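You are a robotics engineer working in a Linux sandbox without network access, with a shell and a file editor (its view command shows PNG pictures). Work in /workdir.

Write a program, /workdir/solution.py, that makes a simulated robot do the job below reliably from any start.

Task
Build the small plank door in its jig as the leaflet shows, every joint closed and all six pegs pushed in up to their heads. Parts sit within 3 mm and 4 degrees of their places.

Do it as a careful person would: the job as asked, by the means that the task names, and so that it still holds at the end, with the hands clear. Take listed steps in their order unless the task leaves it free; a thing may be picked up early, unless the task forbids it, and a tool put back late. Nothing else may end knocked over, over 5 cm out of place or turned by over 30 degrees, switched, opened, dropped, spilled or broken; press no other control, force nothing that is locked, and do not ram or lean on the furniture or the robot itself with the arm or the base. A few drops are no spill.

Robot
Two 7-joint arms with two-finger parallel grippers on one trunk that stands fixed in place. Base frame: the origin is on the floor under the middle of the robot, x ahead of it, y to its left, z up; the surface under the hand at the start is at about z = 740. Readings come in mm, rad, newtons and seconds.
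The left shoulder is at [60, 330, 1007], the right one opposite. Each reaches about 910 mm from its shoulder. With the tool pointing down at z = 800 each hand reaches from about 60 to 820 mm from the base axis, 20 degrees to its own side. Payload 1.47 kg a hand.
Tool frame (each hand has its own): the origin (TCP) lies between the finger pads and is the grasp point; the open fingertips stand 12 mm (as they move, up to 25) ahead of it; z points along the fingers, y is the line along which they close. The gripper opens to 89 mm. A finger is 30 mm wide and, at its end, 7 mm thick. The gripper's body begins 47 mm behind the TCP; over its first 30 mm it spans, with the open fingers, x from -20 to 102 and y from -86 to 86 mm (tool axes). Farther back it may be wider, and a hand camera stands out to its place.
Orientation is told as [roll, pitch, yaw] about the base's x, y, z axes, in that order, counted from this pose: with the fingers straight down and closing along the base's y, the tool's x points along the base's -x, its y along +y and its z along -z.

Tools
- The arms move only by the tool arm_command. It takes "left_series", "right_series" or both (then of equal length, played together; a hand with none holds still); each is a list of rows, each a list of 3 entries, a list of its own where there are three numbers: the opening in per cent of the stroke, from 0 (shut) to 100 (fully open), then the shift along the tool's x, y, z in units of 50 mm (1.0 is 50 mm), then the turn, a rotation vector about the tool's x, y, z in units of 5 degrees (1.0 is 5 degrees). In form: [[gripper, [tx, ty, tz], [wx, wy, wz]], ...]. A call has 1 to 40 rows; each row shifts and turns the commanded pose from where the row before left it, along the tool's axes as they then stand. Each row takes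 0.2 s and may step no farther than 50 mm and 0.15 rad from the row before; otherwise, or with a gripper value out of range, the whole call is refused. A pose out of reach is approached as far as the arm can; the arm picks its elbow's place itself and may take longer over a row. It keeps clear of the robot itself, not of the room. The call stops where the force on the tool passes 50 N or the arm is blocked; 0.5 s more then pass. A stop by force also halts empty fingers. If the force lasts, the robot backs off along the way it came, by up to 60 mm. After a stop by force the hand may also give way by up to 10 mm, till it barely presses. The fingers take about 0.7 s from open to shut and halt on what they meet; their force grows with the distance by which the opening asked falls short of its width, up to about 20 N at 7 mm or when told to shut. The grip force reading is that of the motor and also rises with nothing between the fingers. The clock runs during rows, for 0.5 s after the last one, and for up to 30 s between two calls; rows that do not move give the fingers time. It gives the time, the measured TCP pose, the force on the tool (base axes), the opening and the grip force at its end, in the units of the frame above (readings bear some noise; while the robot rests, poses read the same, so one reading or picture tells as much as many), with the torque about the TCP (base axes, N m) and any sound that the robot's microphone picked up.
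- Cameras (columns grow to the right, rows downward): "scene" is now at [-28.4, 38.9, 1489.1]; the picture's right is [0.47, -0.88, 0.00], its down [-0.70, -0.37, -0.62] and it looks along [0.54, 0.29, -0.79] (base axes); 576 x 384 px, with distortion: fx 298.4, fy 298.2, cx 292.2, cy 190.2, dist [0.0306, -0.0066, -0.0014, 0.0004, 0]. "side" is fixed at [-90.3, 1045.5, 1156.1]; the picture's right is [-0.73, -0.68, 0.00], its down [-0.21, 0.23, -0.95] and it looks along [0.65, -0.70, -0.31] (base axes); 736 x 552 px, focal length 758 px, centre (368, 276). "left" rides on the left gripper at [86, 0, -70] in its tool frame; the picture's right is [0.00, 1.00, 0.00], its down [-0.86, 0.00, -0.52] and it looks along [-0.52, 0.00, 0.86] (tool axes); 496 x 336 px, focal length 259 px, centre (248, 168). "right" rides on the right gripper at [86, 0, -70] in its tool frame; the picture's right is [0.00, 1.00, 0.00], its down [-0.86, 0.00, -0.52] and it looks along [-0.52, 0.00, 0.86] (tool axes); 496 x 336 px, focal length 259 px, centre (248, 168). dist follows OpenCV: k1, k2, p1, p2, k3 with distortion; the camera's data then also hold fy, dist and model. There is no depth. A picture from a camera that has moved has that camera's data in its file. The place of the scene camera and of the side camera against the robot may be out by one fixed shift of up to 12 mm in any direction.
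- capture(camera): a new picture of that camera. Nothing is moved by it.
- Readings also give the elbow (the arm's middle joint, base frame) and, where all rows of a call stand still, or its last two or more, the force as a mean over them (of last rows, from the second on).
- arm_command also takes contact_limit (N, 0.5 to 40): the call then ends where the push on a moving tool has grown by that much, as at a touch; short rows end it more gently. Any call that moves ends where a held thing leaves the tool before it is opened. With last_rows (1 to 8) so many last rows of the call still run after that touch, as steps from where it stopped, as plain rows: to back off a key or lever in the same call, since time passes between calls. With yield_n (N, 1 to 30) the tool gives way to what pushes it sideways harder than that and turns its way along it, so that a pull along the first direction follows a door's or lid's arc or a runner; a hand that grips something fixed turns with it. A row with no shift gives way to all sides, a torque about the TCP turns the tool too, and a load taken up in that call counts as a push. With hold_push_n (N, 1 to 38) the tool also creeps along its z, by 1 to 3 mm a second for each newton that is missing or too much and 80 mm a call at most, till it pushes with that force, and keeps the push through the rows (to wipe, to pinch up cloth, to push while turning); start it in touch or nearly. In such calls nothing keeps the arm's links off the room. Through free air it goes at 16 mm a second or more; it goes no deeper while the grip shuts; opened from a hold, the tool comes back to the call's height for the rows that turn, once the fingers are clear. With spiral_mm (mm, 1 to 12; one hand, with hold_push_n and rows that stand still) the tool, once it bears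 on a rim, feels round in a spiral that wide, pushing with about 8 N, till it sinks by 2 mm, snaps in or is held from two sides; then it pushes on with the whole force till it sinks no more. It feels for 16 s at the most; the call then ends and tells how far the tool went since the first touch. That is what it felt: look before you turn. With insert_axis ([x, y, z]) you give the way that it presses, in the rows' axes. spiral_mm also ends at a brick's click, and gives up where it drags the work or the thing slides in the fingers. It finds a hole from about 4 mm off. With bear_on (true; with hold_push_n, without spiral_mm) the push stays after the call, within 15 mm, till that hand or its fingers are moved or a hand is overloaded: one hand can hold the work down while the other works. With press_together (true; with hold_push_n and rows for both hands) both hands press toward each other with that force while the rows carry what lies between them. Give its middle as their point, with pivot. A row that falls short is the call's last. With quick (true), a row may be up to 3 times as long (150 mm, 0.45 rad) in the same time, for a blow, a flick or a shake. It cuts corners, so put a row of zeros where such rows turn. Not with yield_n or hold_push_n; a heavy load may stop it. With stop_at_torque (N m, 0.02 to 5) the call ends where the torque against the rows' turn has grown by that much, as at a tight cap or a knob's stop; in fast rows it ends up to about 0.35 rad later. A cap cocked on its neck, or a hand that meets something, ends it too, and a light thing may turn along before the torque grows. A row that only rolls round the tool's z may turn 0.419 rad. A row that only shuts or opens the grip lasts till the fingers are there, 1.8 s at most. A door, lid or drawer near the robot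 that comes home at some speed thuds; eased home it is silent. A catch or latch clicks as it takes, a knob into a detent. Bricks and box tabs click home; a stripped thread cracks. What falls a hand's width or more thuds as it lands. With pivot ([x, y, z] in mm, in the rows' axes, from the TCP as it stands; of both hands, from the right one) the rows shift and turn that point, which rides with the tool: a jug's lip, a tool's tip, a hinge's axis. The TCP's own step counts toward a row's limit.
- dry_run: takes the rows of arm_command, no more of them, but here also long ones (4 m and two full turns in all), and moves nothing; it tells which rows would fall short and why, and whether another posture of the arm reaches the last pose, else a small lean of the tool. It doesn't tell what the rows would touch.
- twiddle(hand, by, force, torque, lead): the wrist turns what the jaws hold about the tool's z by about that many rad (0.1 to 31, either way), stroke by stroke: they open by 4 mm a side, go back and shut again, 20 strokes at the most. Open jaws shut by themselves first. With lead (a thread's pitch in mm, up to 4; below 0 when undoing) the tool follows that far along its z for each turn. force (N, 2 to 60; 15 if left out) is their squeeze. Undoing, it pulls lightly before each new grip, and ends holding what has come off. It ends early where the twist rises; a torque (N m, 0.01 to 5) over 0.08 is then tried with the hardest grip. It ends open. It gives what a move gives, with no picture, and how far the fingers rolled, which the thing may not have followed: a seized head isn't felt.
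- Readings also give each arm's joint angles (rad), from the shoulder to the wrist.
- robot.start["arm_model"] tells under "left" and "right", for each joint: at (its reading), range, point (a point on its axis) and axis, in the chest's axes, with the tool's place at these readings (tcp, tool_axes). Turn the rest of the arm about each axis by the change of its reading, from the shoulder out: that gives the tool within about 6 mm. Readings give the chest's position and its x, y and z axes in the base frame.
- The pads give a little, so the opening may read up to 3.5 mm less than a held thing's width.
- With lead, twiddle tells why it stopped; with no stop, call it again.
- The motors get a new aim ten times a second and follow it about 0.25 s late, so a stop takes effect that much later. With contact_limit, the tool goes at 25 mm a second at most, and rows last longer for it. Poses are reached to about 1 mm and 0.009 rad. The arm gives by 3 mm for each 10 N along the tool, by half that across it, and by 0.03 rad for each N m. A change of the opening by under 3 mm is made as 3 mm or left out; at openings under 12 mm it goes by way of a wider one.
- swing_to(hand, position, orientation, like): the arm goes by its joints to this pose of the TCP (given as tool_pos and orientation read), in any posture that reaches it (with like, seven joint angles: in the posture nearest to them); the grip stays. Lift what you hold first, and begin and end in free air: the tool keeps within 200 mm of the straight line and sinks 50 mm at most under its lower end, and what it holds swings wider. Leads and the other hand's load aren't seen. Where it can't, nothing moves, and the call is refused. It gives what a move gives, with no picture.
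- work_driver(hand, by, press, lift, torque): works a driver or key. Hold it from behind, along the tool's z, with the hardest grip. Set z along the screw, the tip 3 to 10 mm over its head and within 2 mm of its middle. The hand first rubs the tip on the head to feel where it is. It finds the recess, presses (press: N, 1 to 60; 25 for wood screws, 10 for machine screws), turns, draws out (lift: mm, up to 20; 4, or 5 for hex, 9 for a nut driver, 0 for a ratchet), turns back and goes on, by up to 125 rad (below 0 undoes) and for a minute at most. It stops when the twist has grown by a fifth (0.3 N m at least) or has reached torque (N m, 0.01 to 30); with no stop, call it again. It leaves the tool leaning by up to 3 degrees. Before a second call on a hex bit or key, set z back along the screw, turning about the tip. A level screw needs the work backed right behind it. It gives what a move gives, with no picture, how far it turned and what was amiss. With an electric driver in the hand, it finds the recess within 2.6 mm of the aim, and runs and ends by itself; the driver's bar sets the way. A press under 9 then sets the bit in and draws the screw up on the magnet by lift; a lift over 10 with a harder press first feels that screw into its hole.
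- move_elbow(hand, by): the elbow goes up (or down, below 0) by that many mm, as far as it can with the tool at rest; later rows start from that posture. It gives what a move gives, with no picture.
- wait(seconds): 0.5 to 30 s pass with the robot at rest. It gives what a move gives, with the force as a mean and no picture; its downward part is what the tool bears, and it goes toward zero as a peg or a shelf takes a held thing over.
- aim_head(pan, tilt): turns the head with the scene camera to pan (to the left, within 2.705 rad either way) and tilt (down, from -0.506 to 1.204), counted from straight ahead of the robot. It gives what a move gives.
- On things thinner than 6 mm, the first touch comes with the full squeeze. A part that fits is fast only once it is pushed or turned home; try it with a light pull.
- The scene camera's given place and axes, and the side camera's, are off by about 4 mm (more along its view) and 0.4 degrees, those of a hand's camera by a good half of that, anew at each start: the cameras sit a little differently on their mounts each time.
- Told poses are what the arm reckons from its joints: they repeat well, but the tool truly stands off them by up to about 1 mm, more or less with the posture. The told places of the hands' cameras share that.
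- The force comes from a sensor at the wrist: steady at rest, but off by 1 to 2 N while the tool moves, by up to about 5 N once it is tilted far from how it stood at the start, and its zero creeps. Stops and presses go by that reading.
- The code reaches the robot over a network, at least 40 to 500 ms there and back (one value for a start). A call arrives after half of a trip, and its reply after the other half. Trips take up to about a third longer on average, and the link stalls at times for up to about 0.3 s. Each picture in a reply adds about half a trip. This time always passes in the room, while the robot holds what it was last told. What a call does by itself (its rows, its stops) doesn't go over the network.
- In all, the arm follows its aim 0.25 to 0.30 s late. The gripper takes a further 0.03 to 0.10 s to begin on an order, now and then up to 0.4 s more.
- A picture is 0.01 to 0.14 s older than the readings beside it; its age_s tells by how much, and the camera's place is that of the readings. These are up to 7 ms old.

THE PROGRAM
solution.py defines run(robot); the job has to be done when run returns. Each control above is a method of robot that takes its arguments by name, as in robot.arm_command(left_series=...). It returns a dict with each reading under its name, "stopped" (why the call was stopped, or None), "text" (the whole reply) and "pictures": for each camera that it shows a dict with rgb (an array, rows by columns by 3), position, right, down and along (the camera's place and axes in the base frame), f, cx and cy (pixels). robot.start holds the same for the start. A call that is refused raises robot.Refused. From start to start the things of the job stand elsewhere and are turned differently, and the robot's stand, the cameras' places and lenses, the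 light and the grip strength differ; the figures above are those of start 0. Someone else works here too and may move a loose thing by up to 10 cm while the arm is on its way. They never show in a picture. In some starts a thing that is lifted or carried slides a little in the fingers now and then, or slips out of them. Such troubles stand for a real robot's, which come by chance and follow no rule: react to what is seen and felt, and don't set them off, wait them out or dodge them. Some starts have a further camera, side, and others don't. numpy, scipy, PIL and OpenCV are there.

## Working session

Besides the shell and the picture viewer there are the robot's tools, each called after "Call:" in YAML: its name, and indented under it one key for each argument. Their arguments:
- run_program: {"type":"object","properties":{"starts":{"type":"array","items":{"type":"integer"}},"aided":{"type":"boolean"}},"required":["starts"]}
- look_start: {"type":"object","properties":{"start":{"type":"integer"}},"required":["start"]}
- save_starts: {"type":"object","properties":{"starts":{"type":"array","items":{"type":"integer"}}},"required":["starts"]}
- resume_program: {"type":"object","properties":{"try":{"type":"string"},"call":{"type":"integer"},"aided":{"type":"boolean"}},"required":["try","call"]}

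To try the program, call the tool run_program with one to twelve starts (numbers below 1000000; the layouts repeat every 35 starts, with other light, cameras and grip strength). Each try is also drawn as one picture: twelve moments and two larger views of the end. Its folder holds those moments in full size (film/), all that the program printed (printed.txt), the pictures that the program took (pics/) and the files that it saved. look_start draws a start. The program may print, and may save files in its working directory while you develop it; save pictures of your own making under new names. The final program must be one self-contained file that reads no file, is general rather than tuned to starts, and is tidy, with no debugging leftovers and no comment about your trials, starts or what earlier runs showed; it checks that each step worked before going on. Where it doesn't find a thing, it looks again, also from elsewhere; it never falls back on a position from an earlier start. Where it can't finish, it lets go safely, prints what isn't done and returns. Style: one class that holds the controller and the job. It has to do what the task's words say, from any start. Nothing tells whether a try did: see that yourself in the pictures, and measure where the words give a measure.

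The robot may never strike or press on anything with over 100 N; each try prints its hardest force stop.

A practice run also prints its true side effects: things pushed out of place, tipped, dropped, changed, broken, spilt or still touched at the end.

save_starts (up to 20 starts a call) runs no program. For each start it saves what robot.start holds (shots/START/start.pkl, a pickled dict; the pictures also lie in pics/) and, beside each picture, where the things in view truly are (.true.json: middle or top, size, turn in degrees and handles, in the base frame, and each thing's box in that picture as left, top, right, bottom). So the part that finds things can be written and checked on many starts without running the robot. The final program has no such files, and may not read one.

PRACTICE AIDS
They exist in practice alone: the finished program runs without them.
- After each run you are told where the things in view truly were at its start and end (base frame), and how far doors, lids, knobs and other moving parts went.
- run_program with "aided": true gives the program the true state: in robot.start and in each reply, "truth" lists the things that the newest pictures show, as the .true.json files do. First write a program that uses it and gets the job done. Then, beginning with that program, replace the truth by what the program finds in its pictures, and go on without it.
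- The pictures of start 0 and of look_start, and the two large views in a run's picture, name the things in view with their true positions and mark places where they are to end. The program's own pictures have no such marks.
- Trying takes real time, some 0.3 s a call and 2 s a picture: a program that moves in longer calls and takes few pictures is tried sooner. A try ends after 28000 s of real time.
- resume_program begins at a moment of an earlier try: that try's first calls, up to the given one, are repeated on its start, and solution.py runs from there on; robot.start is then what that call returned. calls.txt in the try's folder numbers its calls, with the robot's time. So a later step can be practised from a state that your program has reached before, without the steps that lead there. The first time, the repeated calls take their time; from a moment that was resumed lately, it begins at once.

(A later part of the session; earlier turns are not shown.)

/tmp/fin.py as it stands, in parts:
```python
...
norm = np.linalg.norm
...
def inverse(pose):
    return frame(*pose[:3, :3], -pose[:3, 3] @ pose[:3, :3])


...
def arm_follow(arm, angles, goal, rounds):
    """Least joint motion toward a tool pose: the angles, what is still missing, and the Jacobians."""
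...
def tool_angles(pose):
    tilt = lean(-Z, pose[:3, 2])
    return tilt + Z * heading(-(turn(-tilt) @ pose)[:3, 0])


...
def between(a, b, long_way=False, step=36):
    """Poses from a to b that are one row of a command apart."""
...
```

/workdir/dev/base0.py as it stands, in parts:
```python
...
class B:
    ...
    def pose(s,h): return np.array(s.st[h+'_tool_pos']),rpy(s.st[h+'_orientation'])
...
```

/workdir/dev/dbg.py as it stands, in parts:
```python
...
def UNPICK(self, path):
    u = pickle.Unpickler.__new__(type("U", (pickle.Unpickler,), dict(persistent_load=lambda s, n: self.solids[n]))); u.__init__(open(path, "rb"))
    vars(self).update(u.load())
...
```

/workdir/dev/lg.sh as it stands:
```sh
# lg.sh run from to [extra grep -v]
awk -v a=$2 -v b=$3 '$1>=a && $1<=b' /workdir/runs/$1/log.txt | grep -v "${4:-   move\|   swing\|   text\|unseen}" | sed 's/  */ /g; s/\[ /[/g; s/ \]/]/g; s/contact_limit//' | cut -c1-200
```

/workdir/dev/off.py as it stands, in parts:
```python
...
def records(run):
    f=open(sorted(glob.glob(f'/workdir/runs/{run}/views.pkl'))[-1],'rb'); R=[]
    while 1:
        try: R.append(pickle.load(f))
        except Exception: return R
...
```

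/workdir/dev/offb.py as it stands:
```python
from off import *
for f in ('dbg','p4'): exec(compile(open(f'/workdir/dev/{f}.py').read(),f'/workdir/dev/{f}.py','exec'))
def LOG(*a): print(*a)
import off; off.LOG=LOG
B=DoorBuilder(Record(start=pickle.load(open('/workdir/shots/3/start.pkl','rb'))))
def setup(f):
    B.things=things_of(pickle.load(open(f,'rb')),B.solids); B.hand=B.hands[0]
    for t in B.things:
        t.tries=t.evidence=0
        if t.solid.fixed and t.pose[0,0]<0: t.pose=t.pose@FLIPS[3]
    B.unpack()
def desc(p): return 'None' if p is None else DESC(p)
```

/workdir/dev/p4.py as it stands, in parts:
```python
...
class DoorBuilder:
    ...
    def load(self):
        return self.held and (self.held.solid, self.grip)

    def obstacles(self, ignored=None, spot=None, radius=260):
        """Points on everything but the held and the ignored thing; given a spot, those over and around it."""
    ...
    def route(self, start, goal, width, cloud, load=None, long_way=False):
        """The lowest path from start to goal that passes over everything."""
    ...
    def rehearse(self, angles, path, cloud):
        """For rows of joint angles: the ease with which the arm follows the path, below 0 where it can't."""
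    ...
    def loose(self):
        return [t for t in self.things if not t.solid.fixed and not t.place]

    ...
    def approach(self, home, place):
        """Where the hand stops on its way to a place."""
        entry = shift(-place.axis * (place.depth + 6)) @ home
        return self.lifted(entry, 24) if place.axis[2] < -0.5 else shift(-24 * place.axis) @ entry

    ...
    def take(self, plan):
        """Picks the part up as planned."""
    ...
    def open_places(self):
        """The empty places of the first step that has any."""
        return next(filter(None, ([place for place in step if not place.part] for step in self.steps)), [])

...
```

```bash
cd /workdir/dev; sh lg.sh 020_start37 585 630 "text\|unseen" | cut -c1-200; sh lg.sh 020_start37 1890 2000 "text\|unseen\|view" | cut -c1-200 | head -50
```

```text
 587 move [450.48 508.05 1131.06] miss [-1.26 -0.19 1.34 0.08 0.05 0.01] F [-0.5 -0.2 0.2] [0.01 -0.07 -0.02] 88.9 [-1.42 -0.52 0.88 1.93 0.13 1.34 -2.05]
 589 swing [-1.42 -0.39 0.7 1.96 0.83 1.53 -0.04] [-1.34 -0.37 0.65 1.96 0.8 1.51 -0.02]
 592 move [650.27 674.3 893.22] miss [-0.31 0.97 -0.22 -0. 0.01 0.16] F [-0.2 -0.7 -0.4] [0.06 -0.03 0.05] 88.9 [-1.04 0.89 0.58 1.17 0.15 1.13 0.04]
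 593 view 43
 593 track end rail 339 [0.75 0.65] [705.53 600.73 750.96] [-1.74 -0.75 -0.48 -0.05 0.13 -0.31]
 593 groove [0.01 0.4]
 595 PLAN end rail at [706. 601. 751.] -> [573. 404. 871.] cost 0.2 ease 0.32 w 40/54 pick [0. -0. -179.] home [-0. -90. 180.] short 0 grip [-18. -1. -8.] n70
 598 move [485.96 434.96 1131.06] miss [-0.4 1.02 0.13 -0.12 -0.09 0.1] F [-0.1 -0.4 -0.4] [0.02 -0.03 0.03] 88.9 [-1.39 -0.38 0.68 1.96 0.81 1.52 -0.04]
 600 swing [0.29 -0.29 -0.54 1.82 -0.15 1.57 -0.22] [0.28 -0.29 -0.53 1.82 -0.15 1.57 -0.22]
 603 move [695.52 600.54 828.95] miss [0.42 0.26 0.75 0.06 0.03 -0.06] F [0. -0.2 0.2] [0.02 -0.01 0.] 69.8 [-0.14 1.01 -0.51 1. 0.45 1.23 -0.58]
 604 view 44
 604 track end rail 82 [0.8] [705.32 600.02 750.54] [0.42 0.71 0.22 0.07 0.16 -0.04]
 605 move [695.52 600.54 828.95] miss [0.62 0.27 0.65 0.06 0.03 -0.06] F [-0.4 -0.3 0.1] [0.05 -0.06 0.] 53.8 [-0.14 1. -0.51 1. 0.45 1.23 -0.58]
 607 move [695.26 599.89 768.51] miss [-0.24 -0.49 0.49 0.09 0.18 0.] F [-0.4 -0.3 0.2] [0.05 -0.06 0.] 53.8 {'': 8} [-0.14 1.08 -0.48 1.04 0.47 1.12 -0.59]
 608 view 45
 608 track end rail 76 [0.68] [705.22 599.67 749.96] [0.58 0.35 0.1 0.04 0.13 -0.02]
 609 move [695.26 599.89 768.51] miss [-0.24 -0.39 0.69 0.09 0.3 0.] F [-0.6 -0.3 0.5] [0.04 -0.07 0.01] 40.2 [-0.14 1.08 -0.48 1.04 0.47 1.12 -0.59]
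 613 move [695.26 599.89 843.51] miss [0.07 -0.59 0.59 0.09 0.18 0.] F [-0.4 0. -0.9] [-0.01 -0.05 0.] 40.2 {'': 25} [-0.15 0.98 -0.49 0.99 0.42 1.25 -0.56]
 614 view 46
 614 track end rail 67 [0.69] [704.49 599.16 824.04] [1.02 0.23 0.43 0.01 -0.49 -0.01]
 615 SETBACK there is no way to the place of the end rail
 619 move [695.52 600.6 843.95] miss [0.03 -0.7 0.25 0.06 -0.09 -0.06] F [-0.4 -0.2 -0.8] [0.03 -0.06 0.] 40.2 [-0.14 0.99 -0.52 0.99 0.46 1.26 -0.58]
 626 move [695.52 600.6 765.14] miss [-0.08 -0.59 3.96 -0.06 -0.09 -0.06] F [-3.2 -1.2 6.8] [0. 0.07 0.01] 40.2 {'': 10} [-0.14 1.08 -0.48 1.04 0.47 1.12 -0.59]
 628 move [695.52 600.59 768.4] miss [0.02 -0.69 0.7 0.06 -0.09 -0.06] F [-0.6 -0.2 0.] [0.03 -0.1 0.] 44.9 [-0.14 1.08 -0.48 1.04 0.47 1.12 -0.59]
 630 move [695.52 600.59 768.4] miss [0.02 -0.69 0.8 0.06 -0.09 -0.06] F [-0.5 -0.1 0.1] [0.01 -0.08 0.] 53.8 [-0.14 1.08 -0.48 1.04 0.47 1.12 -0.59]
 1890 swing [-2.03 0.65 2.07 2.19 -1.02 0.53 -2.57] [-1.99 0.68 2.05 2.18 -1.07 0.56 -2.53]
 1894 move [477.3 404.81 790.75] miss [-0.84 0.51 -0.31 0.17 0.02 0.05] F [-0.6 -0.2 0.1] [0.02 -0.04 0.01] 0.0 [-1.98 1.18 1.27 2.68 -2.68 0.59 -1.74]
 1895 move [506.3 404.78 790.75] miss [0.74 0.28 -0.81 0.17 0.02 0.05] F [-0.9 0.1 -0.1] [0. -0.1 -0.02] 0.0 {'': 8} [-1.87 1.19 1.27 2.6 -2.64 0.61 -1.73]
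 1901 move [542.44 404.73 790.75] miss [-14.32 0.05 17.15 0.26 0.02 0.12] F [-3. 0.2 0.3] [0.05 -0.13 0.05] 0.0 {'': np.float64(20.76798758240369)} stopped in row 24 (left hand): the force on the tool
 1901 pressed 0.34030457268939945
 1903 move [477.3 404.81 790.75] miss [0.26 0.51 -0.7 -0.18 0.02 -0.25] F [-0.8 -0.4 -0.5] [0.05 -0.13 0.04] 0.0 [-1.97 1.16 1.27 2.68 -2.68 0.57 -1.72]
 1904 move [477.3 404.81 805.75] miss [0.32 -0.29 -0.77 -0.12 0.02 -0.25] F [-0.7 0. -0.8] [0.02 -0.16 -0.01] 0.0 {'': 15} [-2. 1.14 1.32 2.69 -2.62 0.56 -1.75]
 1907 move [512.85 495.46 874.68] miss [0.14 0.61 -0.5 0.11 -0.3 -0.23] F [-0.8 -0.2 -0.4] [-0.01 -0.1 0.08] 88.9 [-1.93 1.18 1.45 2.15 -0.44 0.88 -2.15]
 1909 move [478.49 411.31 905.04] miss [0.07 -0.18 0.44 -0.09 -0.28 -0.06] F [-0.9 -0.2 -0.3] [0.03 -0.13 0.] 88.9 [-2.53 0.45 2.12 2.76 -0.74 0.11 -1.36]
 1911 track stile 78 [0.48 0.44] [573.66 239.71 790.33] [0.2 0.03 -0.24 0.08 0.13 -0.19]
 1911 track peg 132 [0.65 0.59 0.67 0.35 0.22 0.36 0.11 0.12 0.12 0.06 0.04 0.06 0.02 0.03 0.03 0.02 0.03 0.02] [570.59 404.2 786.11] [-0.39 -0.49 -0.09 13.83 0. -0.]
 1911 inspect peg [-0.39 -0.49 -0.09 13.83 0. -0.] [0.5 0.39]
 1914 move [398.87 659.89 812.8] miss [1.42 0.82 -0.51 0.32 -0.35 -0.09] F [-0.9 -0.1 -0.7] [-0.07 -0.11 0.1] 88.9 [-2. 1.28 1.28 1.72 -0.42 1.37 -2.39]
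 1917 move [397.15 590.87 859.41] miss [1.04 0.28 -0.37 -0.1 -0.28 -0.02] F [-0.9 0. -0.3] [0.02 -0.14 -0.03] 88.9 [-2.44 0.67 1.68 2.54 -0.97 0.62 -1.9]
 1917 track peg 132 [0.7 0.7 0.59] [420.61 579.28 767.1] [-0.01 1.32 0.38 -8.3 0.01 -0.01]
 1919 PLAN peg at [421. 579. 767.] -> [570. 404. 954.] cost 5.3 ease 0.54 w 12/26 pick [-0. 1. 0.] home [-0. -0. -0.] short 0 grip [-25. -2. 6.] n23
 1922 move [452.05 566.18 1131.06] miss [0.88 0.82 -0.54 -0.11 -0.31 -0.13] F [-0.8 0. -0.3] [0.02 -0.13 -0.03] 88.9 [-2.4 0.65 2.2 1.94 -0.56 1.32 -1.98]
 1925 swing [-1.47 -0.35 0.72 1.81 0.22 1.6 2.37] [-1.43 -0.34 0.69 1.82 0.21 1.59 2.38]
 1928 move [393.55 579.19 836.] miss [0.25 0.79 -0.29 0.12 0.1 -0.1] F [-0.9 -0.1 -0.2] [0.01 -0.14 -0.01] 69.8 [-1.38 0.05 0.74 2.41 -0.07 0.7 2.55]
 1928 track peg 51 [0.62] [420.59 579.22 767.07] [-0.02 -0.06 -0.04 0. -0.01 0.01]
 1929 move [393.55 579.19 836.] miss [0.15 0.59 -0.09 0.12 0.1 -0.1] F [-1.1 -0.3 -0.1] [0.04 -0.17 -0.01] 26.1 [-1.38 0.05 0.74 2.41 -0.07 0.7 2.55]
 1931 move [393.53 579.11 775.97] miss [-0.42 0.01 -0.57 0.12 0.15 -0.11] F [-1. -0.2 -0.1] [0.03 -0.16 -0.01] 26.1 {'': 8} [-1.37 0.26 0.7 2.43 -0.34 0.54 2.75]
 1931 track peg 51 [0.62] [420.59 579.13 767.06] [0. -0.09 -0.03 0. -0. 0.01]
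 1933 move [393.53 579.11 775.97] miss [-0.52 0.71 -1.07 0.01 0.03 -0.23] F [-1.3 -1.7 -0.3] [-0.01 -0.17 -0.05] 11.7 [-1.37 0.26 0.7 2.44 -0.34 0.54 2.75]
 1936 move [355.53 578.96 775.96] miss [-0.53 0.05 0.13 0.12 0.03 -0.11] F [-0.7 0. -0.5] [0. -0.11 -0.01] 11.7 {'': 25} [-1.45 0.15 0.72 2.55 -0.23 0.49 2.62]
 1940 move [355.53 578.96 850.96] miss [0.28 0.36 -0.26 0.12 0.03 -0.11] F [-1.3 -0.1 -0.2] [0.02 -0.2 -0.01] 11.7 {'': 25} [-1.44 -0.12 0.74 2.5 0.11 0.73 2.37]
 1941 track peg 42 [0.72 0.72 0.59] [383.46 578.4 842.5] [0.19 -0.27 0.19 0. -1.88 -0.07]
 1944 move [385.47 559.23 1144.26] miss [0.45 -0.03 -0.26 0.21 0.05 -0.11] F [-0.8 0.1 -0.3] [-0.01 -0.13 -0.02] 11.7 [-1.39 -0.3 0.63 1.77 0.17 1.62 2.]
 1945 REFUSED [-1.39 -0.3 0.63 1.77 0.17 1.62 2.] [-1.67 0.75 2.15 1.71 -0.62 1.87 -2.7] 'it found no way there; nothing moved'
 1949 swing [-1.68 -0.41 1.05 1.66 0.15 2.01 -0.93] [-1.58 -0.35 1. 1.67 0.11 2. -0.88]
 1950 REFUSED [-1.58 -0.35 1. 1.67 0.11 2. -0.88] [-1.67 0.75 2.15 1.71 -0.62 1.87 -2.7] 'it found no way there; nothing moved'
 1950 REFUSED [-1.58 -0.35 1. 1.67 0.11 2. -0.88] [-2.1 0.29 2.12 1.64 -0.29 2.13 -1.75] 'it found no way there; nothing moved'
 1951 REFUSED [-1.58 -0.35 1. 1.67 0.11 2. -0.88] [1.69 0.5 -2.2 1.74 0.39 1.72 2.62] 'it found no way there; nothing moved'
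 1954 swing [0.26 -0.18 -0.47 1.72 0.29 1.96 1.28] [0.23 -0.18 -0.44 1.72 0.3 1.96 1.27]
 1955 move [401.32 253.09 1144.26] miss [0.3 -0.2 0.05 0.12 0.02 -0.25] F [-0.9 0.2 -0.4] [-0.05 -0.11 0.05] 11.7 [0.29 -0.19 -0.32 1.76 0.37 1.87 1.45]
 1956 REFUSED [0.29 -0.19 -0.32 1.76 0.37 1.87 1.45] [1.69 0.5 -2.2 1.74 0.39 1.72 2.62] 'it found no way there; nothing moved'
 1957 move [394.23 173.04 1144.26] miss [0.05 -0.62 -0.41 0.12 0.02 -0.25] F [-0.8 -0.1 -0.7] [-0.04 -0.08 0.03] 11.7 [0.35 -0.21 -0.2 1.8 0.44 1.77 1.61]
 1959 swing [1.17 -0.36 -0.97 1.75 0.15 1.87 2.63] [1.08 -0.32 -0.91 1.74 0.18 1.87 2.59]
 1960 move [383.1 184.71 1144.26] miss [0.07 -0.41 -0.25 0.03 -0.04 0.08] F [-0.9 0. -0.3] [-0.02 -0.1 0.04] 11.7 [1.24 -0.35 -0.89 1.78 0.2 1.78 2.17]
 1960 REFUSED [1.24 -0.35 -0.89 1.78 0.2 1.78 2.17] [1.69 0.5 -2.2 1.74 0.39 1.72 2.62] 'it found no way there; nothing moved'
 1962 move [364.63 119.95 1144.26] miss [-0.22 -0.05 -0.77 -0.09 -0.13 0.12] F [-0.9 -0.1 -0.5] [-0.01 -0.11 0.03] 11.7 [1.32 -0.34 -0.82 1.81 0.25 1.7 2.13]
 1962 REFUSED [1.32 -0.34 -0.82 1.81 0.25 1.7 2.13] [1.67 0.51 -2.19 1.74 0.4 1.73 2.61] 'it found no way there; nothing moved'
 1964 move [337.26 62.12 1144.26] miss [-0.15 -0.35 -0.57 -0.02 0. -0.05] F [-0.8 -0.1 -0.5] [-0.02 -0.09 0.03] 11.7 [1.35 -0.33 -0.73 1.84 0.29 1.61 2.11]
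 1964 REFUSED [1.35 -0.33 -0.73 1.84 0.29 1.61 2.11] [1.97 0.41 -2.14 1.69 0.54 2.05 2.29] 'it found no way there; nothing moved'
 1965 move [303.93 13.03 1144.26] miss [0.27 0. 0.03 0.06 -0.02 0.18] F [-0.9 0.3 -0.4] [-0.06 -0.11 0.05] 11.7 [1.42 -0.33 -0.66 1.87 0.31 1.53 2.12]
 1966 swing [1.66 -0.41 -0.98 1.8 0.22 1.78 2.75] [1.6 -0.37 -0.95 1.8 0.26 1.8 2.72]
 1968 move [277.68 36.27 1144.26] miss [0.1 -0.19 -0.04 0.19 -0.04 -0.25] F [-1. 0.1 -0.4] [-0.03 -0.11 0.04] 11.7 [1.78 -0.42 -0.94 1.84 0.24 1.68 2.17]
 1968 REFUSED [1.78 -0.42 -0.94 1.84 0.24 1.68 2.17] [1.97 0.41 -2.14 1.69 0.54 2.05 2.29] 'it found no way there; nothing moved'
 1968 SETBACK there is no way to the place of the peg
 1970 move [237.68 36.32 1144.26] miss [-0.3 -0.91 -0.23 0.12 -0.09 -0.1] F [-0.9 -0.1 -0.5] [0. -0.08 0.02] 11.7 {'': 25} [1.73 -0.53 -0.79 1.96 0.22 1.62 2.27]
```

```bash
cd /workdir/dev; grep CHECKPOINT ../runs/020_start37/log.txt | awk '$1>570 && $1<600 || $1>1905 && $1<1920'; cat > t33.py <<'EOF'
from t8 import *
R=records('020_start37')
def go(st,kind,view,angles):
    UNPICK(B,f'../runs/020_start37/state_{st}.pkl'); B.hand=h=B.hands[0]
    for t,(n,p) in zip(B.things,R[view-2]['things']): t.pose=p
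    part=min(B.loose(),key=lambda t:norm((t.pose-R[view-1]['tool'])[:3,3])); print(part.solid.name)
    plan=B.plan(part,[p for p in B.open_places() if p.kind==kind]); print(desc(plan))
    h.pose=h.aim=R[view]['tool']; h.angles=np.array(angles); h.width=R[view]['width']; B.held=part; B.grip=inverse(plan.take.hold); part.pose=h.pose@B.grip
    cloud=B.obstacles(); goal=B.approach(plan.home,plan.place)
    print('planned',[ (*p[:3,3].round().astype(int).tolist(),) for p in plan.path[::3]])
    for lw in (0,1):
        path=B.route(h.aim,goal,h.width,cloud,B.load(),lw)
        if path:
            path+=between(goal,plan.home)
            print(lw,len(path),[(*p[:3,3].round().astype(int).tolist(),) for p in path[::3]]); print(np.array([B.rehearse(h.angles[None],path[:k],cloud)[0] for k in range(1,len(path)+1,2)]))
            a=h.angles[None]
            for k,p in enumerate(path):
                a=arm_follow(h.arm,a,p,3).angles
                if k%6==0 or k==len(path)-1: print('   ',k,a[0],np.degrees(tool_angles(p)).round())
    B.held=None
go(sys.argv[1],'end rail',46,[-0.15,0.98,-0.49,0.99,0.42,1.25,-0.56])
v=[l for l in open('../runs/020_start37/log.txt') if ' view ' in l and 1939<int(l.split()[0])<1943][0]
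go(sys.argv[2],'peg',int(v.split()[-1]),[-1.44,-0.12,0.74,2.5,0.11,0.73,2.37])
EOF
python3 t33.py $(grep CHECKPOINT ../runs/020_start37/log.txt | awk '$1>570 && $1<600 || $1>1905 && $1<1920 {print $3}')
```

```text
  576 CHECKPOINT 156 view 42
 1911 CHECKPOINT 848 view 210
end rail
end rail at [706. 601. 751.] -> [573. 404. 871.] cost 0.2 ease 0.32 w 40/54 pick [   0.   -0. -179.] home [ -0. -90. 180.] short 0 grip [-18.  -1.  -8.] n70
planned [(696, 601, 799), (696, 601, 794), (686, 597, 876), (659, 585, 972), (655, 578, 972), (649, 568, 972), (643, 558, 972), (638, 548, 972), (632, 538, 972), (626, 528, 972), (620, 518, 972), (615, 508, 972), (609, 498, 972), (603, 488, 972), (597, 477, 972), (592, 467, 972), (586, 457, 972), (580, 447, 972), (574, 437, 972), (569, 427, 972), (563, 417, 972), (557, 407, 972), (555, 404, 952), (555, 404, 863)]
0 24 [(686, 595, 876), (658, 584, 972), (644, 558, 972), (622, 519, 972), (599, 481, 972), (577, 442, 972), (555, 404, 972), (555, 404, 932)]
[ 1.    1.    1.    1.    1.    1.    0.86  0.86  0.24 -0.13 -0.13 -0.13]
    0 [-0.13  0.91 -0.5   1.04  0.41  1.29 -0.57] [   0.   -0. -179.]
    6 [ 0.07  0.43 -0.57  1.59  0.39  1.01 -0.61] [  -0.  -13. -179.]
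    12 [ 0.15  0.   -0.36  2.27  1.66  0.17 -1.79] [  -0.  -51. -180.]
    18 [ 0.11 -0.13 -0.37  2.73  2.85  1.05 -3.04] [ -0. -90. 180.]
    23 [ 0.11  0.34 -0.35  2.71  2.92  1.49 -3.01] [ -0. -90. 180.]
1 64 [(686, 595, 876), (658, 584, 972), (655, 577, 972), (649, 567, 972), (643, 557, 972), (637, 547, 972), (632, 537, 972), (626, 527, 972), (620, 517, 972), (614, 507, 972), (609, 497, 972), (603, 487, 972), (597, 477, 972), (592, 467, 972), (586, 457, 972), (580, 447, 972), (574, 437, 972), (569, 427, 972), (563, 417, 972), (557, 407, 972), (555, 404, 952), (555, 404, 863)]
[ 1.    1.    1.    1.    1.    1.    1.    1.    1.    1.    1.    1.    1.    1.    0.99  0.87  0.82  0.82  0.82  0.82  0.82  0.82  0.82  0.82  0.81  0.68  0.59  0.53  0.38 -0.22 -0.22 -0.22]
    0 [-0.13  0.91 -0.5   1.04  0.41  1.29 -0.57] [   0.   -0. -179.]
    6 [-0.02  0.65 -0.59  1.23  0.39  1.31 -0.35] [  -0.   -3. -166.]
    12 [ 0.19  0.46 -0.73  1.6   0.48  1.02  0.27] [  -0.  -13. -126.]
    18 [ 0.38  0.31 -0.84  1.87  0.58  0.75  0.87] [ -0. -23. -86.]
    24 [ 0.54  0.17 -0.91  2.09  0.73  0.48  1.42] [ -0. -33. -46.]
    30 [ 0.61  0.06 -0.89  2.24  1.08  0.25  1.79] [ -0. -43.  -6.]
    36 [ 0.63 -0.01 -0.84  2.27  1.81  0.17  1.78] [ -0. -53.  34.]
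    42 [ 0.61 -0.09 -0.85  2.33  2.43  0.27  1.81] [ -0. -63.  73.]
    48 [ 0.64 -0.19 -0.9   2.48  2.71  0.5   2.15] [ -0. -73. 113.]
    54 [ 0.75 -0.26 -1.03  2.63  2.81  0.78  2.67] [ -0. -83. 153.]
    60 [ 0.94 -0.12 -1.21  2.73  2.84  1.11  3.16] [ -0. -90. 180.]
    63 [ 0.85  0.6  -0.94  2.72  3.14  1.53  3.61] [ -0. -90. 180.]
peg
peg at [421. 579. 767.] -> [570. 404. 954.] cost 5.3 ease 0.54 w 12/26 pick [-0.  1.  0.] home [-0. -0. -0.] short 0 grip [-25.  -2.   6.] n23
planned [(394, 579, 806), (356, 579, 776), (356, 579, 851), (356, 579, 933), (374, 554, 960), (429, 478, 960), (485, 402, 960), (515, 402, 960)]
0 16 [(356, 579, 878), (356, 579, 960), (393, 528, 960), (448, 453, 960), (485, 402, 960), (545, 402, 960)]
[1.   1.   1.   1.   1.   0.9  0.63 0.17]
    0 [-1.43 -0.19  0.73  2.47  0.16  0.83  2.32] [0. 1. 0.]
    6 [-1.35 -0.36  0.74  2.33  0.27  1.11  2.38] [0. 0. 0.]
    12 [-1.3  -0.25  1.06  2.19  0.25  1.09  2.77] [ 0. -0. -0.]
    15 [-1.35  0.25  1.29  1.96 -0.26  1.12  3.19] [ 0. -0. -0.]
1 62 [(356, 579, 878), (356, 579, 960), (361, 572, 960), (368, 562, 960), (375, 552, 960), (383, 542, 960), (390, 532, 960), (397, 522, 960), (405, 512, 960), (412, 502, 960), (419, 492, 960), (426, 482, 960), (434, 472, 960), (441, 462, 960), (448, 452, 960), (456, 442, 960), (463, 432, 960), (470, 422, 960), (478, 412, 960), (485, 402, 960), (515, 402, 960)]
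[ 1.    1.    1.    1.    0.74  0.08 -0.26 -0.26 -0.26 -0.26 -0.26 -0.26 -0.26 -0.26 -0.26 -0.26 -0.26 -0.26 -0.26 -0.26 -0.26 -0.26 -0.26 -0.26 -0.26 -0.26 -0.26 -0.26 -0.26 -0.26 -0.26]
    0 [-1.43 -0.19  0.73  2.47  0.16  0.83  2.32] [0. 1. 0.]
    6 [-1.44 -0.35  0.7   2.33  0.24  1.1   2.5 ] [ 0.  0. 14.]
    12 [-1.54 -0.41  0.84  2.33  0.33  1.13  3.2 ] [ 0.  0. 54.]
    18 [-1.66 -0.51  0.99  2.31  0.45  1.17  3.87] [ 0.  0. 95.]
    24 [-1.77 -0.65  1.1   2.29  0.6   1.25  4.53] [  0.   0. 136.]
    30 [-1.86 -0.82  1.16  2.26  0.75  1.36  5.18] [  0.   0. 177.]
    36 [-1.92 -0.99  1.18  2.22  0.88  1.49  5.85] [   0.    0. -143.]
    42 [-1.96 -1.14  1.18  2.18  0.99  1.62  6.54] [   0.    0. -102.]
    48 [-1.99 -1.27  1.16  2.14  1.08  1.74  7.26] [  0.   0. -61.]
    54 [-2.02 -1.37  1.13  2.1   1.17  1.84  7.99] [  0.   0. -20.]
    60 [-2.09 -1.4   1.15  1.97  1.23  1.88  8.41] [ 0. -0. -0.]
    61 [-2.16 -1.38  1.19  1.86  1.26  1.87  8.46] [ 0. -0. -0.]
```

```bash
cd /workdir/dev; sh lg.sh 020_start37 2090 2230 "text\|unseen\|view\|swing" | cut -c1-190 | sed 's/\[[^]]*\]$//' | sed -n 8,50p; sh lg.sh 020_start37 2380 2470 | grep -v view | cut -c1-170 | grep -B5 "inspect stile" | head -24
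```

```text
 2101 move [359.38 578.25 770.41] miss [1.06 0.13 -0.42 -0.26 -0.09 -0.25] F [-0.9 0.3 -0.2] [-0.04 -0.15 0.] 26.1 {'': 8} 
 2102 track peg 84 [0.73] [384.56 577.74 745.87] 
 2103 move [359.74 578.24 770.38] miss [0.8 0.23 -0.42 -0.26 -0.09 -0.25] F [-1. 0.7 -0.3] [-0.1 -0.15 0.] 12.1 
 2105 move [359.84 578.24 845.37] miss [0.01 0.54 -0.48 -0.21 -0.09 -0.25] F [-0.9 0.3 -0.4] [-0.03 -0.14 0.] 12.1 {'': 25} 
 2106 track peg 48 [0.73 0.6 0.72] [383.81 577.08 820.58] 
 2112 move [437.91 366.08 972.93] miss [-0.91 0.63 0.19 0.06 0.02 0.24] F [-1.1 0.4 -0.3] [-0.06 -0.18 -0.02] 12.1 
 2115 move [485.22 237.5 972.93] miss [1.27 0.4 -0.36 -0.16 -0.16 0.39] F [-1.1 0.2 -0.7] [-0.03 -0.17 -0.01] 12.1 
 2116 track peg 48 [0.76 0.64 0.73] [512.83 237.07 950.72] 
 2117 move [509.08 237.4 972.85] miss [1.42 -0.19 -0.09 0.01 -0.04 0.39] F [-1.3 0.5 -0.4] [-0.07 -0.19 -0.01] 12.1 {'': 5} 
 2118 track peg 48 [0.71 0.65 0.66] [537.06 237.63 951.11] 
 2119 move [511.04 237.39 972.88] miss [0.76 0.39 -0.1 0.01 -0.08 0.38] F [-1.5 0.4 -0.5] [-0.05 -0.23 -0.01] 12.1 {'': 8} 
 2122 move [522.04 237.38 972.88] miss [0.56 -0.32 -0.2 0.01 -0.08 0.26] F [-1.9 0.2 -0.3] [-0.06 -0.21 -0.02] 12.1 {'': 5} 
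 2122 probe 30 [0. 0. 0.] True level 22.5
 2124 move [548.54 237.34 972.88] miss [-20.85 0.34 -0.35 0.12 -0.65 0.26] F [-4.9 0.5 -0.3] [-0.03 -0.06 0.] 12.1 {'': 8} stopped in row 6 (left hand): the force on the tool changed [1.92 -
 2126 move [509.28 236.92 972.2] miss [1.05 -0.37 1.07 -0.34 0.57 -0.] F [-1. 0.3 -0.7] [-0.03 -0.16 -0.02] 12.1 {'': 25} 
 2127 track peg 48 [0.75 0.73 0.6] [536.87 237.38 951.69] 
 2128 move [511.8 237.21 971.73] miss [0.9 -0.29 0.57 -0.17 0.44 -0.17] F [-1.2 0.2 -0.5] [-0.03 -0.19 -0.01] 12.1 {'': 8} 
 2131 move [522.8 237.2 971.73] miss [1.3 -0.81 0.18 -0.17 0.44 -0.17] F [-1.3 0.2 -0.6] [-0.02 -0.17 0.] 12.1 {'': 5} 
 2131 probe 30 [0. 0. -2.] True level 21.5
 2134 move [549.3 237.16 971.73] miss [-21.2 0.07 -0.34 -0.11 -0.14 -0.28] F [-5.2 0.5 -0.1] [-0.03 -0.15 0.] 12.1 {'': 8} stopped in row 5 (left hand): the force on the tool changed [1.95 -
 2136 move [509.85 237.22 971.6] miss [1.54 -0.88 0.41 -0.28 0.57 -0.] F [-1.4 0.4 -0.5] [-0.04 -0.21 -0.01] 12.1 {'': 25} 
 2137 track peg 43 [0.73 0.7 0.6] [537.63 237.93 949.96] 
 2138 move [511.84 237.14 975.8] miss [0.35 -0.35 0.4 -0.12 0.59 0.25] F [-1.2 0.4 -0.4] [-0.05 -0.19 -0.01] 12.1 {'': 8} 
 2141 move [522.84 237.13 975.8] miss [0.35 -0.67 0.5 -0.12 0.59 0.25] F [-1.4 0.8 -0.7] [-0.01 -0.17 0.01] 12.1 {'': 5} 
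 2141 probe 30 [0. 0. 2.] True level 22.4
 2146 move [549.34 237.1 975.8] miss [-5.45 -0.83 0.92 0.11 0.36 0.31] F [-3.7 1.3 1.] [-0.04 -0.13 0.02] 12.1 {'': 8} stopped in row 12 (left hand): the force on the tool changed [2.04 -0.6
 2149 move [509.71 237.94 976.8] miss [0.5 0.75 -0.29 0. -0. 0.] F [-1.4 0.1 -0.5] [-0.01 -0.21 -0.01] 12.1 {'': 25} 
 2150 track peg 42 [0.74 0.7 0.65] [536.26 237.54 954.21] 
 2151 move [512.06 239.61 974.08] miss [0.16 0.41 -0.57 0.23 0.15 -0.11] F [-1.2 0.2 -0.3] [-0.03 -0.18 -0.01] 12.1 {'': 8} 
 2156 move [523.06 239.59 974.08] miss [0.57 0.4 -0.76 0.23 0.15 -0.11] F [-1.5 0.5 -0.8] [-0.08 -0.17 -0.02] 12.1 {'': 5} 
 2156 probe 30 [0. 2.5 0.] True level 22.4
 2159 move [549.56 239.56 974.08] miss [-20.39 0.61 -2.15 0.17 -0.13 -0.06] F [-5.4 0.8 0.3] [0. -0.13 0.02] 12.1 {'': 8} stopped in row 5 (left hand): the force on the tool changed [1.99 -0
 2162 move [510.11 239.02 972.7] miss [0.57 -0.48 0.52 -0.06 0.17 0.] F [-1. 0.5 -0.8] [-0.06 -0.16 -0.01] 12.1 {'': 25} 
 2162 track peg 37 [0.72 0.73 0.6] [536.63 239.72 950.55] 
 2163 move [512.67 234.55 974.96] miss [0.99 -0.35 0.62 -0.16 0.24 -0.15] F [-1.4 0.3 -0.9] [-0.04 -0.2 0.] 12.1 {'': 8} 
 2168 move [523.67 234.54 974.96] miss [0.56 -0.76 0.89 -0.16 0.24 -0.15] F [-1.5 0. -0.8] [0.01 -0.19 -0.01] 12.1 {'': 5} 
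 2168 probe 30 [-0. -2.5 0.] True level 22.3
 2171 move [550.17 234.5 974.96] miss [-20.26 -0.26 -1.02 0. -0.27 -0.04] F [-4.4 0.4 0.3] [0.03 -0.07 0.01] 12.1 {'': 8} stopped in row 6 (left hand): the force on the tool changed [2.06 -0
 2174 move [510.78 234.82 975.6] miss [1.58 0.02 0.61 -0.23 0.57 -0.] F [-1.1 0.4 -0.6] [-0.06 -0.17 0.] 12.1 {'': 25} 
 2175 track peg 39 [0.71 0.63 0.66] [537.53 234.83 952.5] 
 2176 move [512.43 240.11 972.26] miss [0.74 0.61 0.59 0. 0.35 -0.04] F [-1.3 0.5 -0.6] [-0.06 -0.19 0.] 12.1 {'': 8} 
 2181 move [523.43 240.1 972.26] miss [0.46 -0.2 0.17 0. 0.35 -0.04] F [-1.4 -0.1 -0.6] [0.03 -0.17 -0.01] 12.1 {'': 5} 
 2181 probe 30 [0. 3. -2.5] True level 22.4
 2433 inspect peg [0.04 -0.11 -0.45 12.51 -0. 0.] [0.47 -0.04]
 2439 track end rail 138 [0.65] [573.56 73.34 869.65] [-0.45 0.52 0.12 -0.11 0.21 0.18]
 2439 track middle rail 98 [0.59] [573.83 238.89 869.27] [0.7 -0.43 0.3 -0.01 -0.01 -0.02]
 2439 track end rail 84 [0.58] [573.59 404.03 868.72] [0.66 -0.41 -0.04 0.04 -0.02 0.14]
 2439 track stile 425 [0.74 0.73 0.17 0.25 0.22 0.21 0.17 0.17] [572.22 238.96 951.47] [-1.09 -0.11 -2.26 -0.06 0.38 -0.33]
 2439 inspect stile [-1.09 0.11 2.26 -0.06 -0.38 0.33] [2.37 2.56]
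 2444 track end rail 154 [0.63] [573.37 73.58 869.75] [-0.19 0.24 0.1 0.03 0.05 0.14]
 2444 track middle rail 144 [0.59] [573.68 238.97 869.51] [0.15 -0.08 0.25 -0.05 -0.02 -0.01]
 2444 track end rail 109 [0.61] [573.53 403.76 868.78] [0.06 0.27 0.05 -0.01 0.05 0.2]
 2444 track stile 427 [0.73 0.72 0.19 0.24 0.2 0.23 0.17 0.18] [571.79 239.14 951.98] [-1.39 -0.33 -2.64 -0.01 0.42 -0.32]
 2444 inspect stile [-1.39 0.33 2.64 -0.01 -0.42 0.32] [2.7 2.76]
 2450 track end rail 158 [0.63] [573.35 73.47 869.96] [-0.02 -0.12 0.21 0. 0.08 0.13]
 2450 track middle rail 142 [0.56] [573.6 238.77 869.78] [0.07 0.2 0.27 0.02 -0.03 0.05]
 2450 track end rail 109 [0.64] [573.52 403.41 868.92] [0.02 0.35 0.14 -0.09 0.08 0.09]
 2450 track stile 424 [0.72 0.72 0.16 0.24 0.21 0.19 0.16 0.17] [572.04 238.59 951.99] [-1.12 -0.05 -2.44 0.04 0.43 -0.32]
 2450 inspect stile [-1.12 0.05 2.44 0.04 -0.43 0.32] [2.38 2.64]
```

```bash
cd /workdir/dev; sh lg.sh 020_start41 1760 1772 "unseen\|view\|every row" | cut -c1-200 | tail -5; sh lg.sh 020_start60 545 562 "unseen\|view\|every row" | cut -c1-200 | tail -6;  sh lg.sh 020_start48 722 790 "unseen\|view\|every row" | cut -c1-200 | head -24
```

```text
 1768 track stile 311 [0.81] [671.66 240.26 949.95] [0.66 -0.26 -0.13 -0.04 0.02 -0.19]
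 1768 track peg 132 [0.78 0.65 0.78 0.27 0.26 0.28 0.06 0.08 0.06 0.05 0.04 0.05 0.03 0.03 0.03 0.01 0.02 0.02] [669. 404.91 952.32] [0.1 -0.38 -0.5 13.88 -0.01 -0.]
 1768 inspect peg [0.1 -0.38 -0.5 13.88 -0.01 -0.] [0.63 -0.09]
 1771 move [541.56 -83.43 851.19] miss [6.64 0.34 -0.42 0.21 0.45 0.01] F [-0.3 -0.2 -0.2] [0. -0.05 0.05] 88.9 [-0.35 1.21 1.36 1.68 -1.1 0.94 -2.08]
 1771 SETBACK the arm didn't get to its goal
 555 track end rail 321 [0.68 0.65 0.47 0.44 0.43 0.37 0.32 0.31] [521.51 75.04 869.52] [-0.15 -0.29 0.46 0.33 0.27 -0.5]
 555 groove [0.03 0.65]
 555 inspect end rail [-0.15 -0.29 0.46 0.33 0.27 -0.5] [1.08 0.63]
 561 move [538. 737. 895.22] miss [2.1 5.09 -4.65 -0.04 0.27 0.43] F [-0.7 -1.6 0.4] [0.23 -0.06 0.08] 88.6 [-0.45 0.88 -0.74 1.17 0.94 1.59 -0.43]
 561 SETBACK the arm didn't get to its goal
 562 move [544.74 731.54 899.] miss [-0.74 -0.6 0.34 0.04 0.08 -0.17] F [-0.3 -1.5 0.3] [0.22 -0.01 0.04] 88.6 [-0.41 0.89 -0.77 1.13 0.91 1.6 -0.23]
 727 PLAN middle rail at [483. 227. 751.] -> [622. 240. 870.] cost 0.3 ease 0.31 w 50/64 pick [10. -1. 84.] home [-0. -80. 180.] short 0 grip [-16. -0. 4.] n35
 732 move [518.97 227.33 1130.26] miss [0.05 1.01 0.37 -0.08 -0.16 -0.16] F [0. -0.1 0.8] [0.04 0.05 0.] 88.8 [-1.36 0.92 2.18 1.93 -0.9 1.47 -2.13]
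 734 swing [-0.45 -0.3 0.56 1.84 -0.02 1.56 -1.59] [-0.4 -0.29 0.53 1.83 -0.03 1.56 -1.58]
 738 move [482.34 222.79 827.51] miss [-0.7 0.35 0.42 0.23 -0.09 -0.] F [-0.1 -0.2 0.3] [0.01 -0.01 0.01] 70.0 [-0.29 0.17 0.61 2.31 -0.39 0.78 -1.08]
 740 track middle rail 98 [0.85] [483.03 226.97 751.05] [0.01 0.23 -0.26 -0.02 0.04 -0.01]
 741 move [482.34 222.79 827.51] miss [-0.75 0.15 0.22 0.11 -0.09 -0.] F [-0.2 -0.2 0.3] [0.01 -0.03 0.] 64.0 [-0.29 0.17 0.61 2.31 -0.39 0.77 -1.08]
 743 move [482.59 223.01 767.49] miss [0.09 -0.2 0.09 0.1 -0.13 -0.02] F [-0.2 0.2 0.5] [-0.05 -0.03 0.] 64.0 {'': 8} [-0.28 0.34 0.57 2.31 -0.6 0.66 -0.91]
 744 track middle rail 98 [0.77] [483.13 227.22 751.02] [0.03 0.08 -0.25 0. 0.01 -0.01]
 746 move [482.59 223.01 767.49] miss [0.2 -0.21 0.18 0.1 -0.13 -0.02] F [0.2 0.1 0.6] [0. 0.01 0.01] 50.0 [-0.28 0.34 0.57 2.31 -0.6 0.66 -0.91]
 749 text stopped in row 11 (left hand): the held thing left the tool; the commanded pose is now the measured one
 749 move [482.59 223.01 842.49] miss [-4.59 0.06 -28.43 -0.01 -0.13 -0.02] F [-0.3 0. 0.5] [-0.03 -0.03 -0.01] 14.8 {'': 25} stopped in row 11 (left hand): the held thing left the tool; [-0.33 0.21 0
 749 SETBACK the middle rail didn't come free
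 754 move [594.58 302.55 971.52] miss [-0.81 -0.96 0.33 -0.27 0.38 -0.07] F [-0.1 0.4 0.4] [-0.01 -0.03 0.04] 88.8 [-0.48 0.54 0.5 1.38 0.17 1.58 -1.61]
 759 move [505.62 371.16 967.22] miss [-0.33 -1.02 0.67 0.01 -0.04 -0.03] F [0.3 0.3 0.9] [0.05 0.04 -0.01] 88.8 [-0.73 0.02 0.37 2.08 0.58 1.26 -1.58]
 762 move [408.42 371.05 960.21] miss [-0.07 -0.81 0.26 0.03 0.26 -0.3] F [0.1 0.1 1.] [0.07 0.06 0.] 88.8 [-0.8 -0.46 0.28 2.57 0.84 1.2 -1.93]
 766 move [518.18 264.14 1130.26] miss [-0.47 -0.81 0.4 0.03 0.26 -0.3] F [-0.1 -0.1 0.8] [0.09 0.03 0.02] 88.8 [-0.71 -0.34 0.48 2.03 0.81 1.31 -1.39]
 768 swing [-1.44 1.06 2.15 2. -0.74 1.29 -0.77] [-1.44 1.06 2.15 2. -0.74 1.29 -0.78]
 771 move [374.13 308.01 971.21] miss [-0. -0.57 -0.42 -0.01 0. 0.03] F [-0.1 -0.1 1.] [0.08 0.03 0.01] 88.8 [-2.03 1.62 2.12 2.69 -0.94 1.35 -0.84]
 774 move [396.93 213.01 985.74] miss [-0.47 0.41 -0.11 0.12 -0.04 0.03] F [-0.2 0. 0.2] [0. -0.02 0.01] 88.8 [-1.61 1.18 2.21 2.52 -0.91 1.31 -0.6]
 777 move [485.95 168.2 991.14] miss [-0.15 0.37 -0.35 -0.12 0.1 0.03] F [-0.1 0. 0.2] [0. -0.01 0.01] 88.8 [-1.1 0.85 1.83 1.98 -0.75 1.44 -0.7]
 780 move [571.77 210.18 984.97] miss [0.07 0.79 -0.18 0. -0.03 -0.23] F [-0.4 0.1 0.4] [0.01 -0.07 0.03] 88.8 [-0.81 0.94 1.52 1.49 -0.65 1.65 -0.89]
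 787 find middle rail 0.79 0.79 [484.23 223.39 750.58]
```

```bash
cd /workdir/dev; grep -E "find.*rail|missing" ../runs/020_start59/log.txt | cut -c1-150; sh lg.sh 020_start59 600 800 "unseen\|text\|swing" | cut -c1-200 | grep -v "88.[789] \[" | sed 's/\[[^]]*\]$//' | head -60
```

```text
  350   find middle rail 0.40 0.40 [766.85 439.47 754.49]
  369   find end rail 0.66 0.66 [769.75 429.67 775.42]
  385   find end rail 0.65 0.65 [770.98 712.63 750.39]
  413 missing ['middle rail'] mount [-0.68  1.05 -1.01 -2.26 -5.84 -1.2 ]
  536   find middle rail 0.50 0.50 [766.76 439.13 750.69]
  721   find end rail 0.78 0.78 [592.96 727.76 750.78]
 601 move [672.3 288.8 803.] miss [0. 0. 0. 0. 0. 0.] F [0.3 0.4 0.1] [-0.06 0.05 0.] 35.6 
 604 move [672.3 288.8 862.] miss [-0.1 -0. -0.6 0. 0. 0.] F [-0.1 0.4 -0.2] [-0.05 -0.02 0.01] 35.6 {'': 15} 
 607 view 52
 618 view 53
 619 track stile 543 [0.83 0.82 0.57 0.48 0.34] [672.06 289.62 789.79] 
 619 inspect stile [0.35 -0.25 0.67 0.14 0.27 0.2] 
 619 CHECKPOINT 179 view 54
 629 view 54
 638 view 55
 639 track end rail 258 [0.79 0.78] [770.95 712.43 751.46] 
 639 groove 
 639 groove flipped
 639 track end rail 309 [0.78] [770.94 712.42 751.63] 
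 639 PLAN none end rail 
 654 PUSH end rail [770.94 712.42 751.63] [array([770.65, 712.27, 839.92]), array([770.65, 712.27, 789.92]), array([770.65, 712.27, 789.92]), array([581.6 , 729.35, 788.41])] [17.73 -29.17 -148.64] [3
 662 move [770.65 712.27 839.92] miss [0.07 -0.03 0.03 -0.29 0.15 0.19] F [-0.1 0.6 0.1] [-0.07 0.01 -0.04] 50.0 
 663 view 56
 663 track end rail 74 [0.8] [771.19 712.55 751.69] 
 665 move [770.65 712.27 795.92] miss [0.02 -0.31 -0.01 -0.29 0.15 0.19] F [0. 0.5 -0.1] [-0.06 0. -0.04] 50.0 {'': 5} 
 667 move [770.65 712.27 785.92] miss [-2.36 -0.38 2.97 -0.29 0.15 0.19] F [-0.2 0.4 0.8] [-0.06 0.01 -0.04] 50.0 {'': 4} stopped in row 11 (left hand): the force on the tool changed [-0.99 1.39 1.06 
 670 move [770.65 712.27 789.92] miss [-1.46 0.13 -1.01 0.05 -0.07 -0.14] F [0. 0. 3.7] [-0.06 0.07 0.01] 50.0 {'hold_push_n': 4} 
 676 move [581.6 729.35 788.41] miss [-1.19 -5.52 0.54 0.93 -0.11 -0.03] F [1.6 0.3 6.5] [-0.07 0.07 0.04] 50.4 {'hold_push_n': 4} 
 677 move [586.41 729.82 838.75] miss [2.54 1.73 -3.89 0.05 0. -0.36] F [0.6 0.4 0.] [-0.04 0.08 0.05] 50.0 
 682 view 57
 687 view 58
 688 FAILTRACK end rail 354 [0.24 0.21 0.36] [580.31 726.54 748.12] 
 688 SETBACK the end rail isn't where it was
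 688 CHECKPOINT 202 view 59
 693 view 59
 696 view 60
 699 view 61
 702 view 62
 706 view 63
 710 view 64
 718 view 65
 721 find end rail 0.78 0.78 
 727 view 66
 731 view 67
 731 track end rail 343 [0.79 0.72] [770.33 429.86 776.36] 
 733 track middle rail 249 [0.53 0.52] [765.39 439.36 750.3] 
 733 groove 
 736 PLAN end rail at [770. 430. 776.] -> [672. 125. 869.] cost -0.1 ease 0.68 w 40/54 pick [-6. -4. -59.] home [0. -80. -180.] short 0 grip [-11. -0. 4.] n37
 743 move [768.45 432.84 848.21] miss [-0.28 0.36 0.03 0.16 0.12 -0.07] F [0.4 0.6 0.] [-0.09 0.05 -0.01] 70.0 
 745 view 68
 745 track end rail 99 [0.8] [769.95 429.63 776.02] 
 746 move [768.45 432.84 848.21] miss [-0.1 0.46 0.1 0.16 0.12 -0.07] F [0.3 0.6 -0.2] [-0.08 0.05 -0.01] 54.0 
 749 move [768.12 432.64 787.87] miss [0.34 -0.39 0.49 0.15 0.14 -0.02] F [0.3 0.3 0.2] [-0.04 0.05 0.] 54.0 {'': 8} 
 749 view 69
 750 track end rail 94 [0.75] [769.81 429.41 775.83] 
 751 move [768.12 432.64 787.87] miss [0.44 -0.84 0.98 0.21 0.14 -0.02] F [0.1 0.4 2.5] [-0.04 0.07 -0.01] 50.0 
 753 move [768.22 432.74 788.15] miss [-0.05 -0.37 0.26 0.04 0.14 -0.02] F [0.3 0.4 0.] [-0.06 0.04 0.] 53.6 
 753 SETBACK the fingers didn't get the end rail
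 754 move [768.22 432.74 833.15] miss [0.2 -0.05 1.03 0.04 0.14 -0.02] F [0.2 0.4 0.1] [-0.07 0.04 0.] 53.6 {'': 15} 
 754 CHECKPOINT 240 view 70
 759 move [468.96 362.79 1129.12] miss [0.96 0.39 -0.63 0.02 -0.07 0.09] F [0.8 0.4 -0.2] [-0.06 0.11 -0.01] 53.6 
 766 view 70
 770 view 71
 770 track end rail 343 [0.81 0.73] [769.22 428.59 775.42] 
 770 track middle rail 230 [0.64] [765.67 438.49 753.5] 
 770 groove 
```

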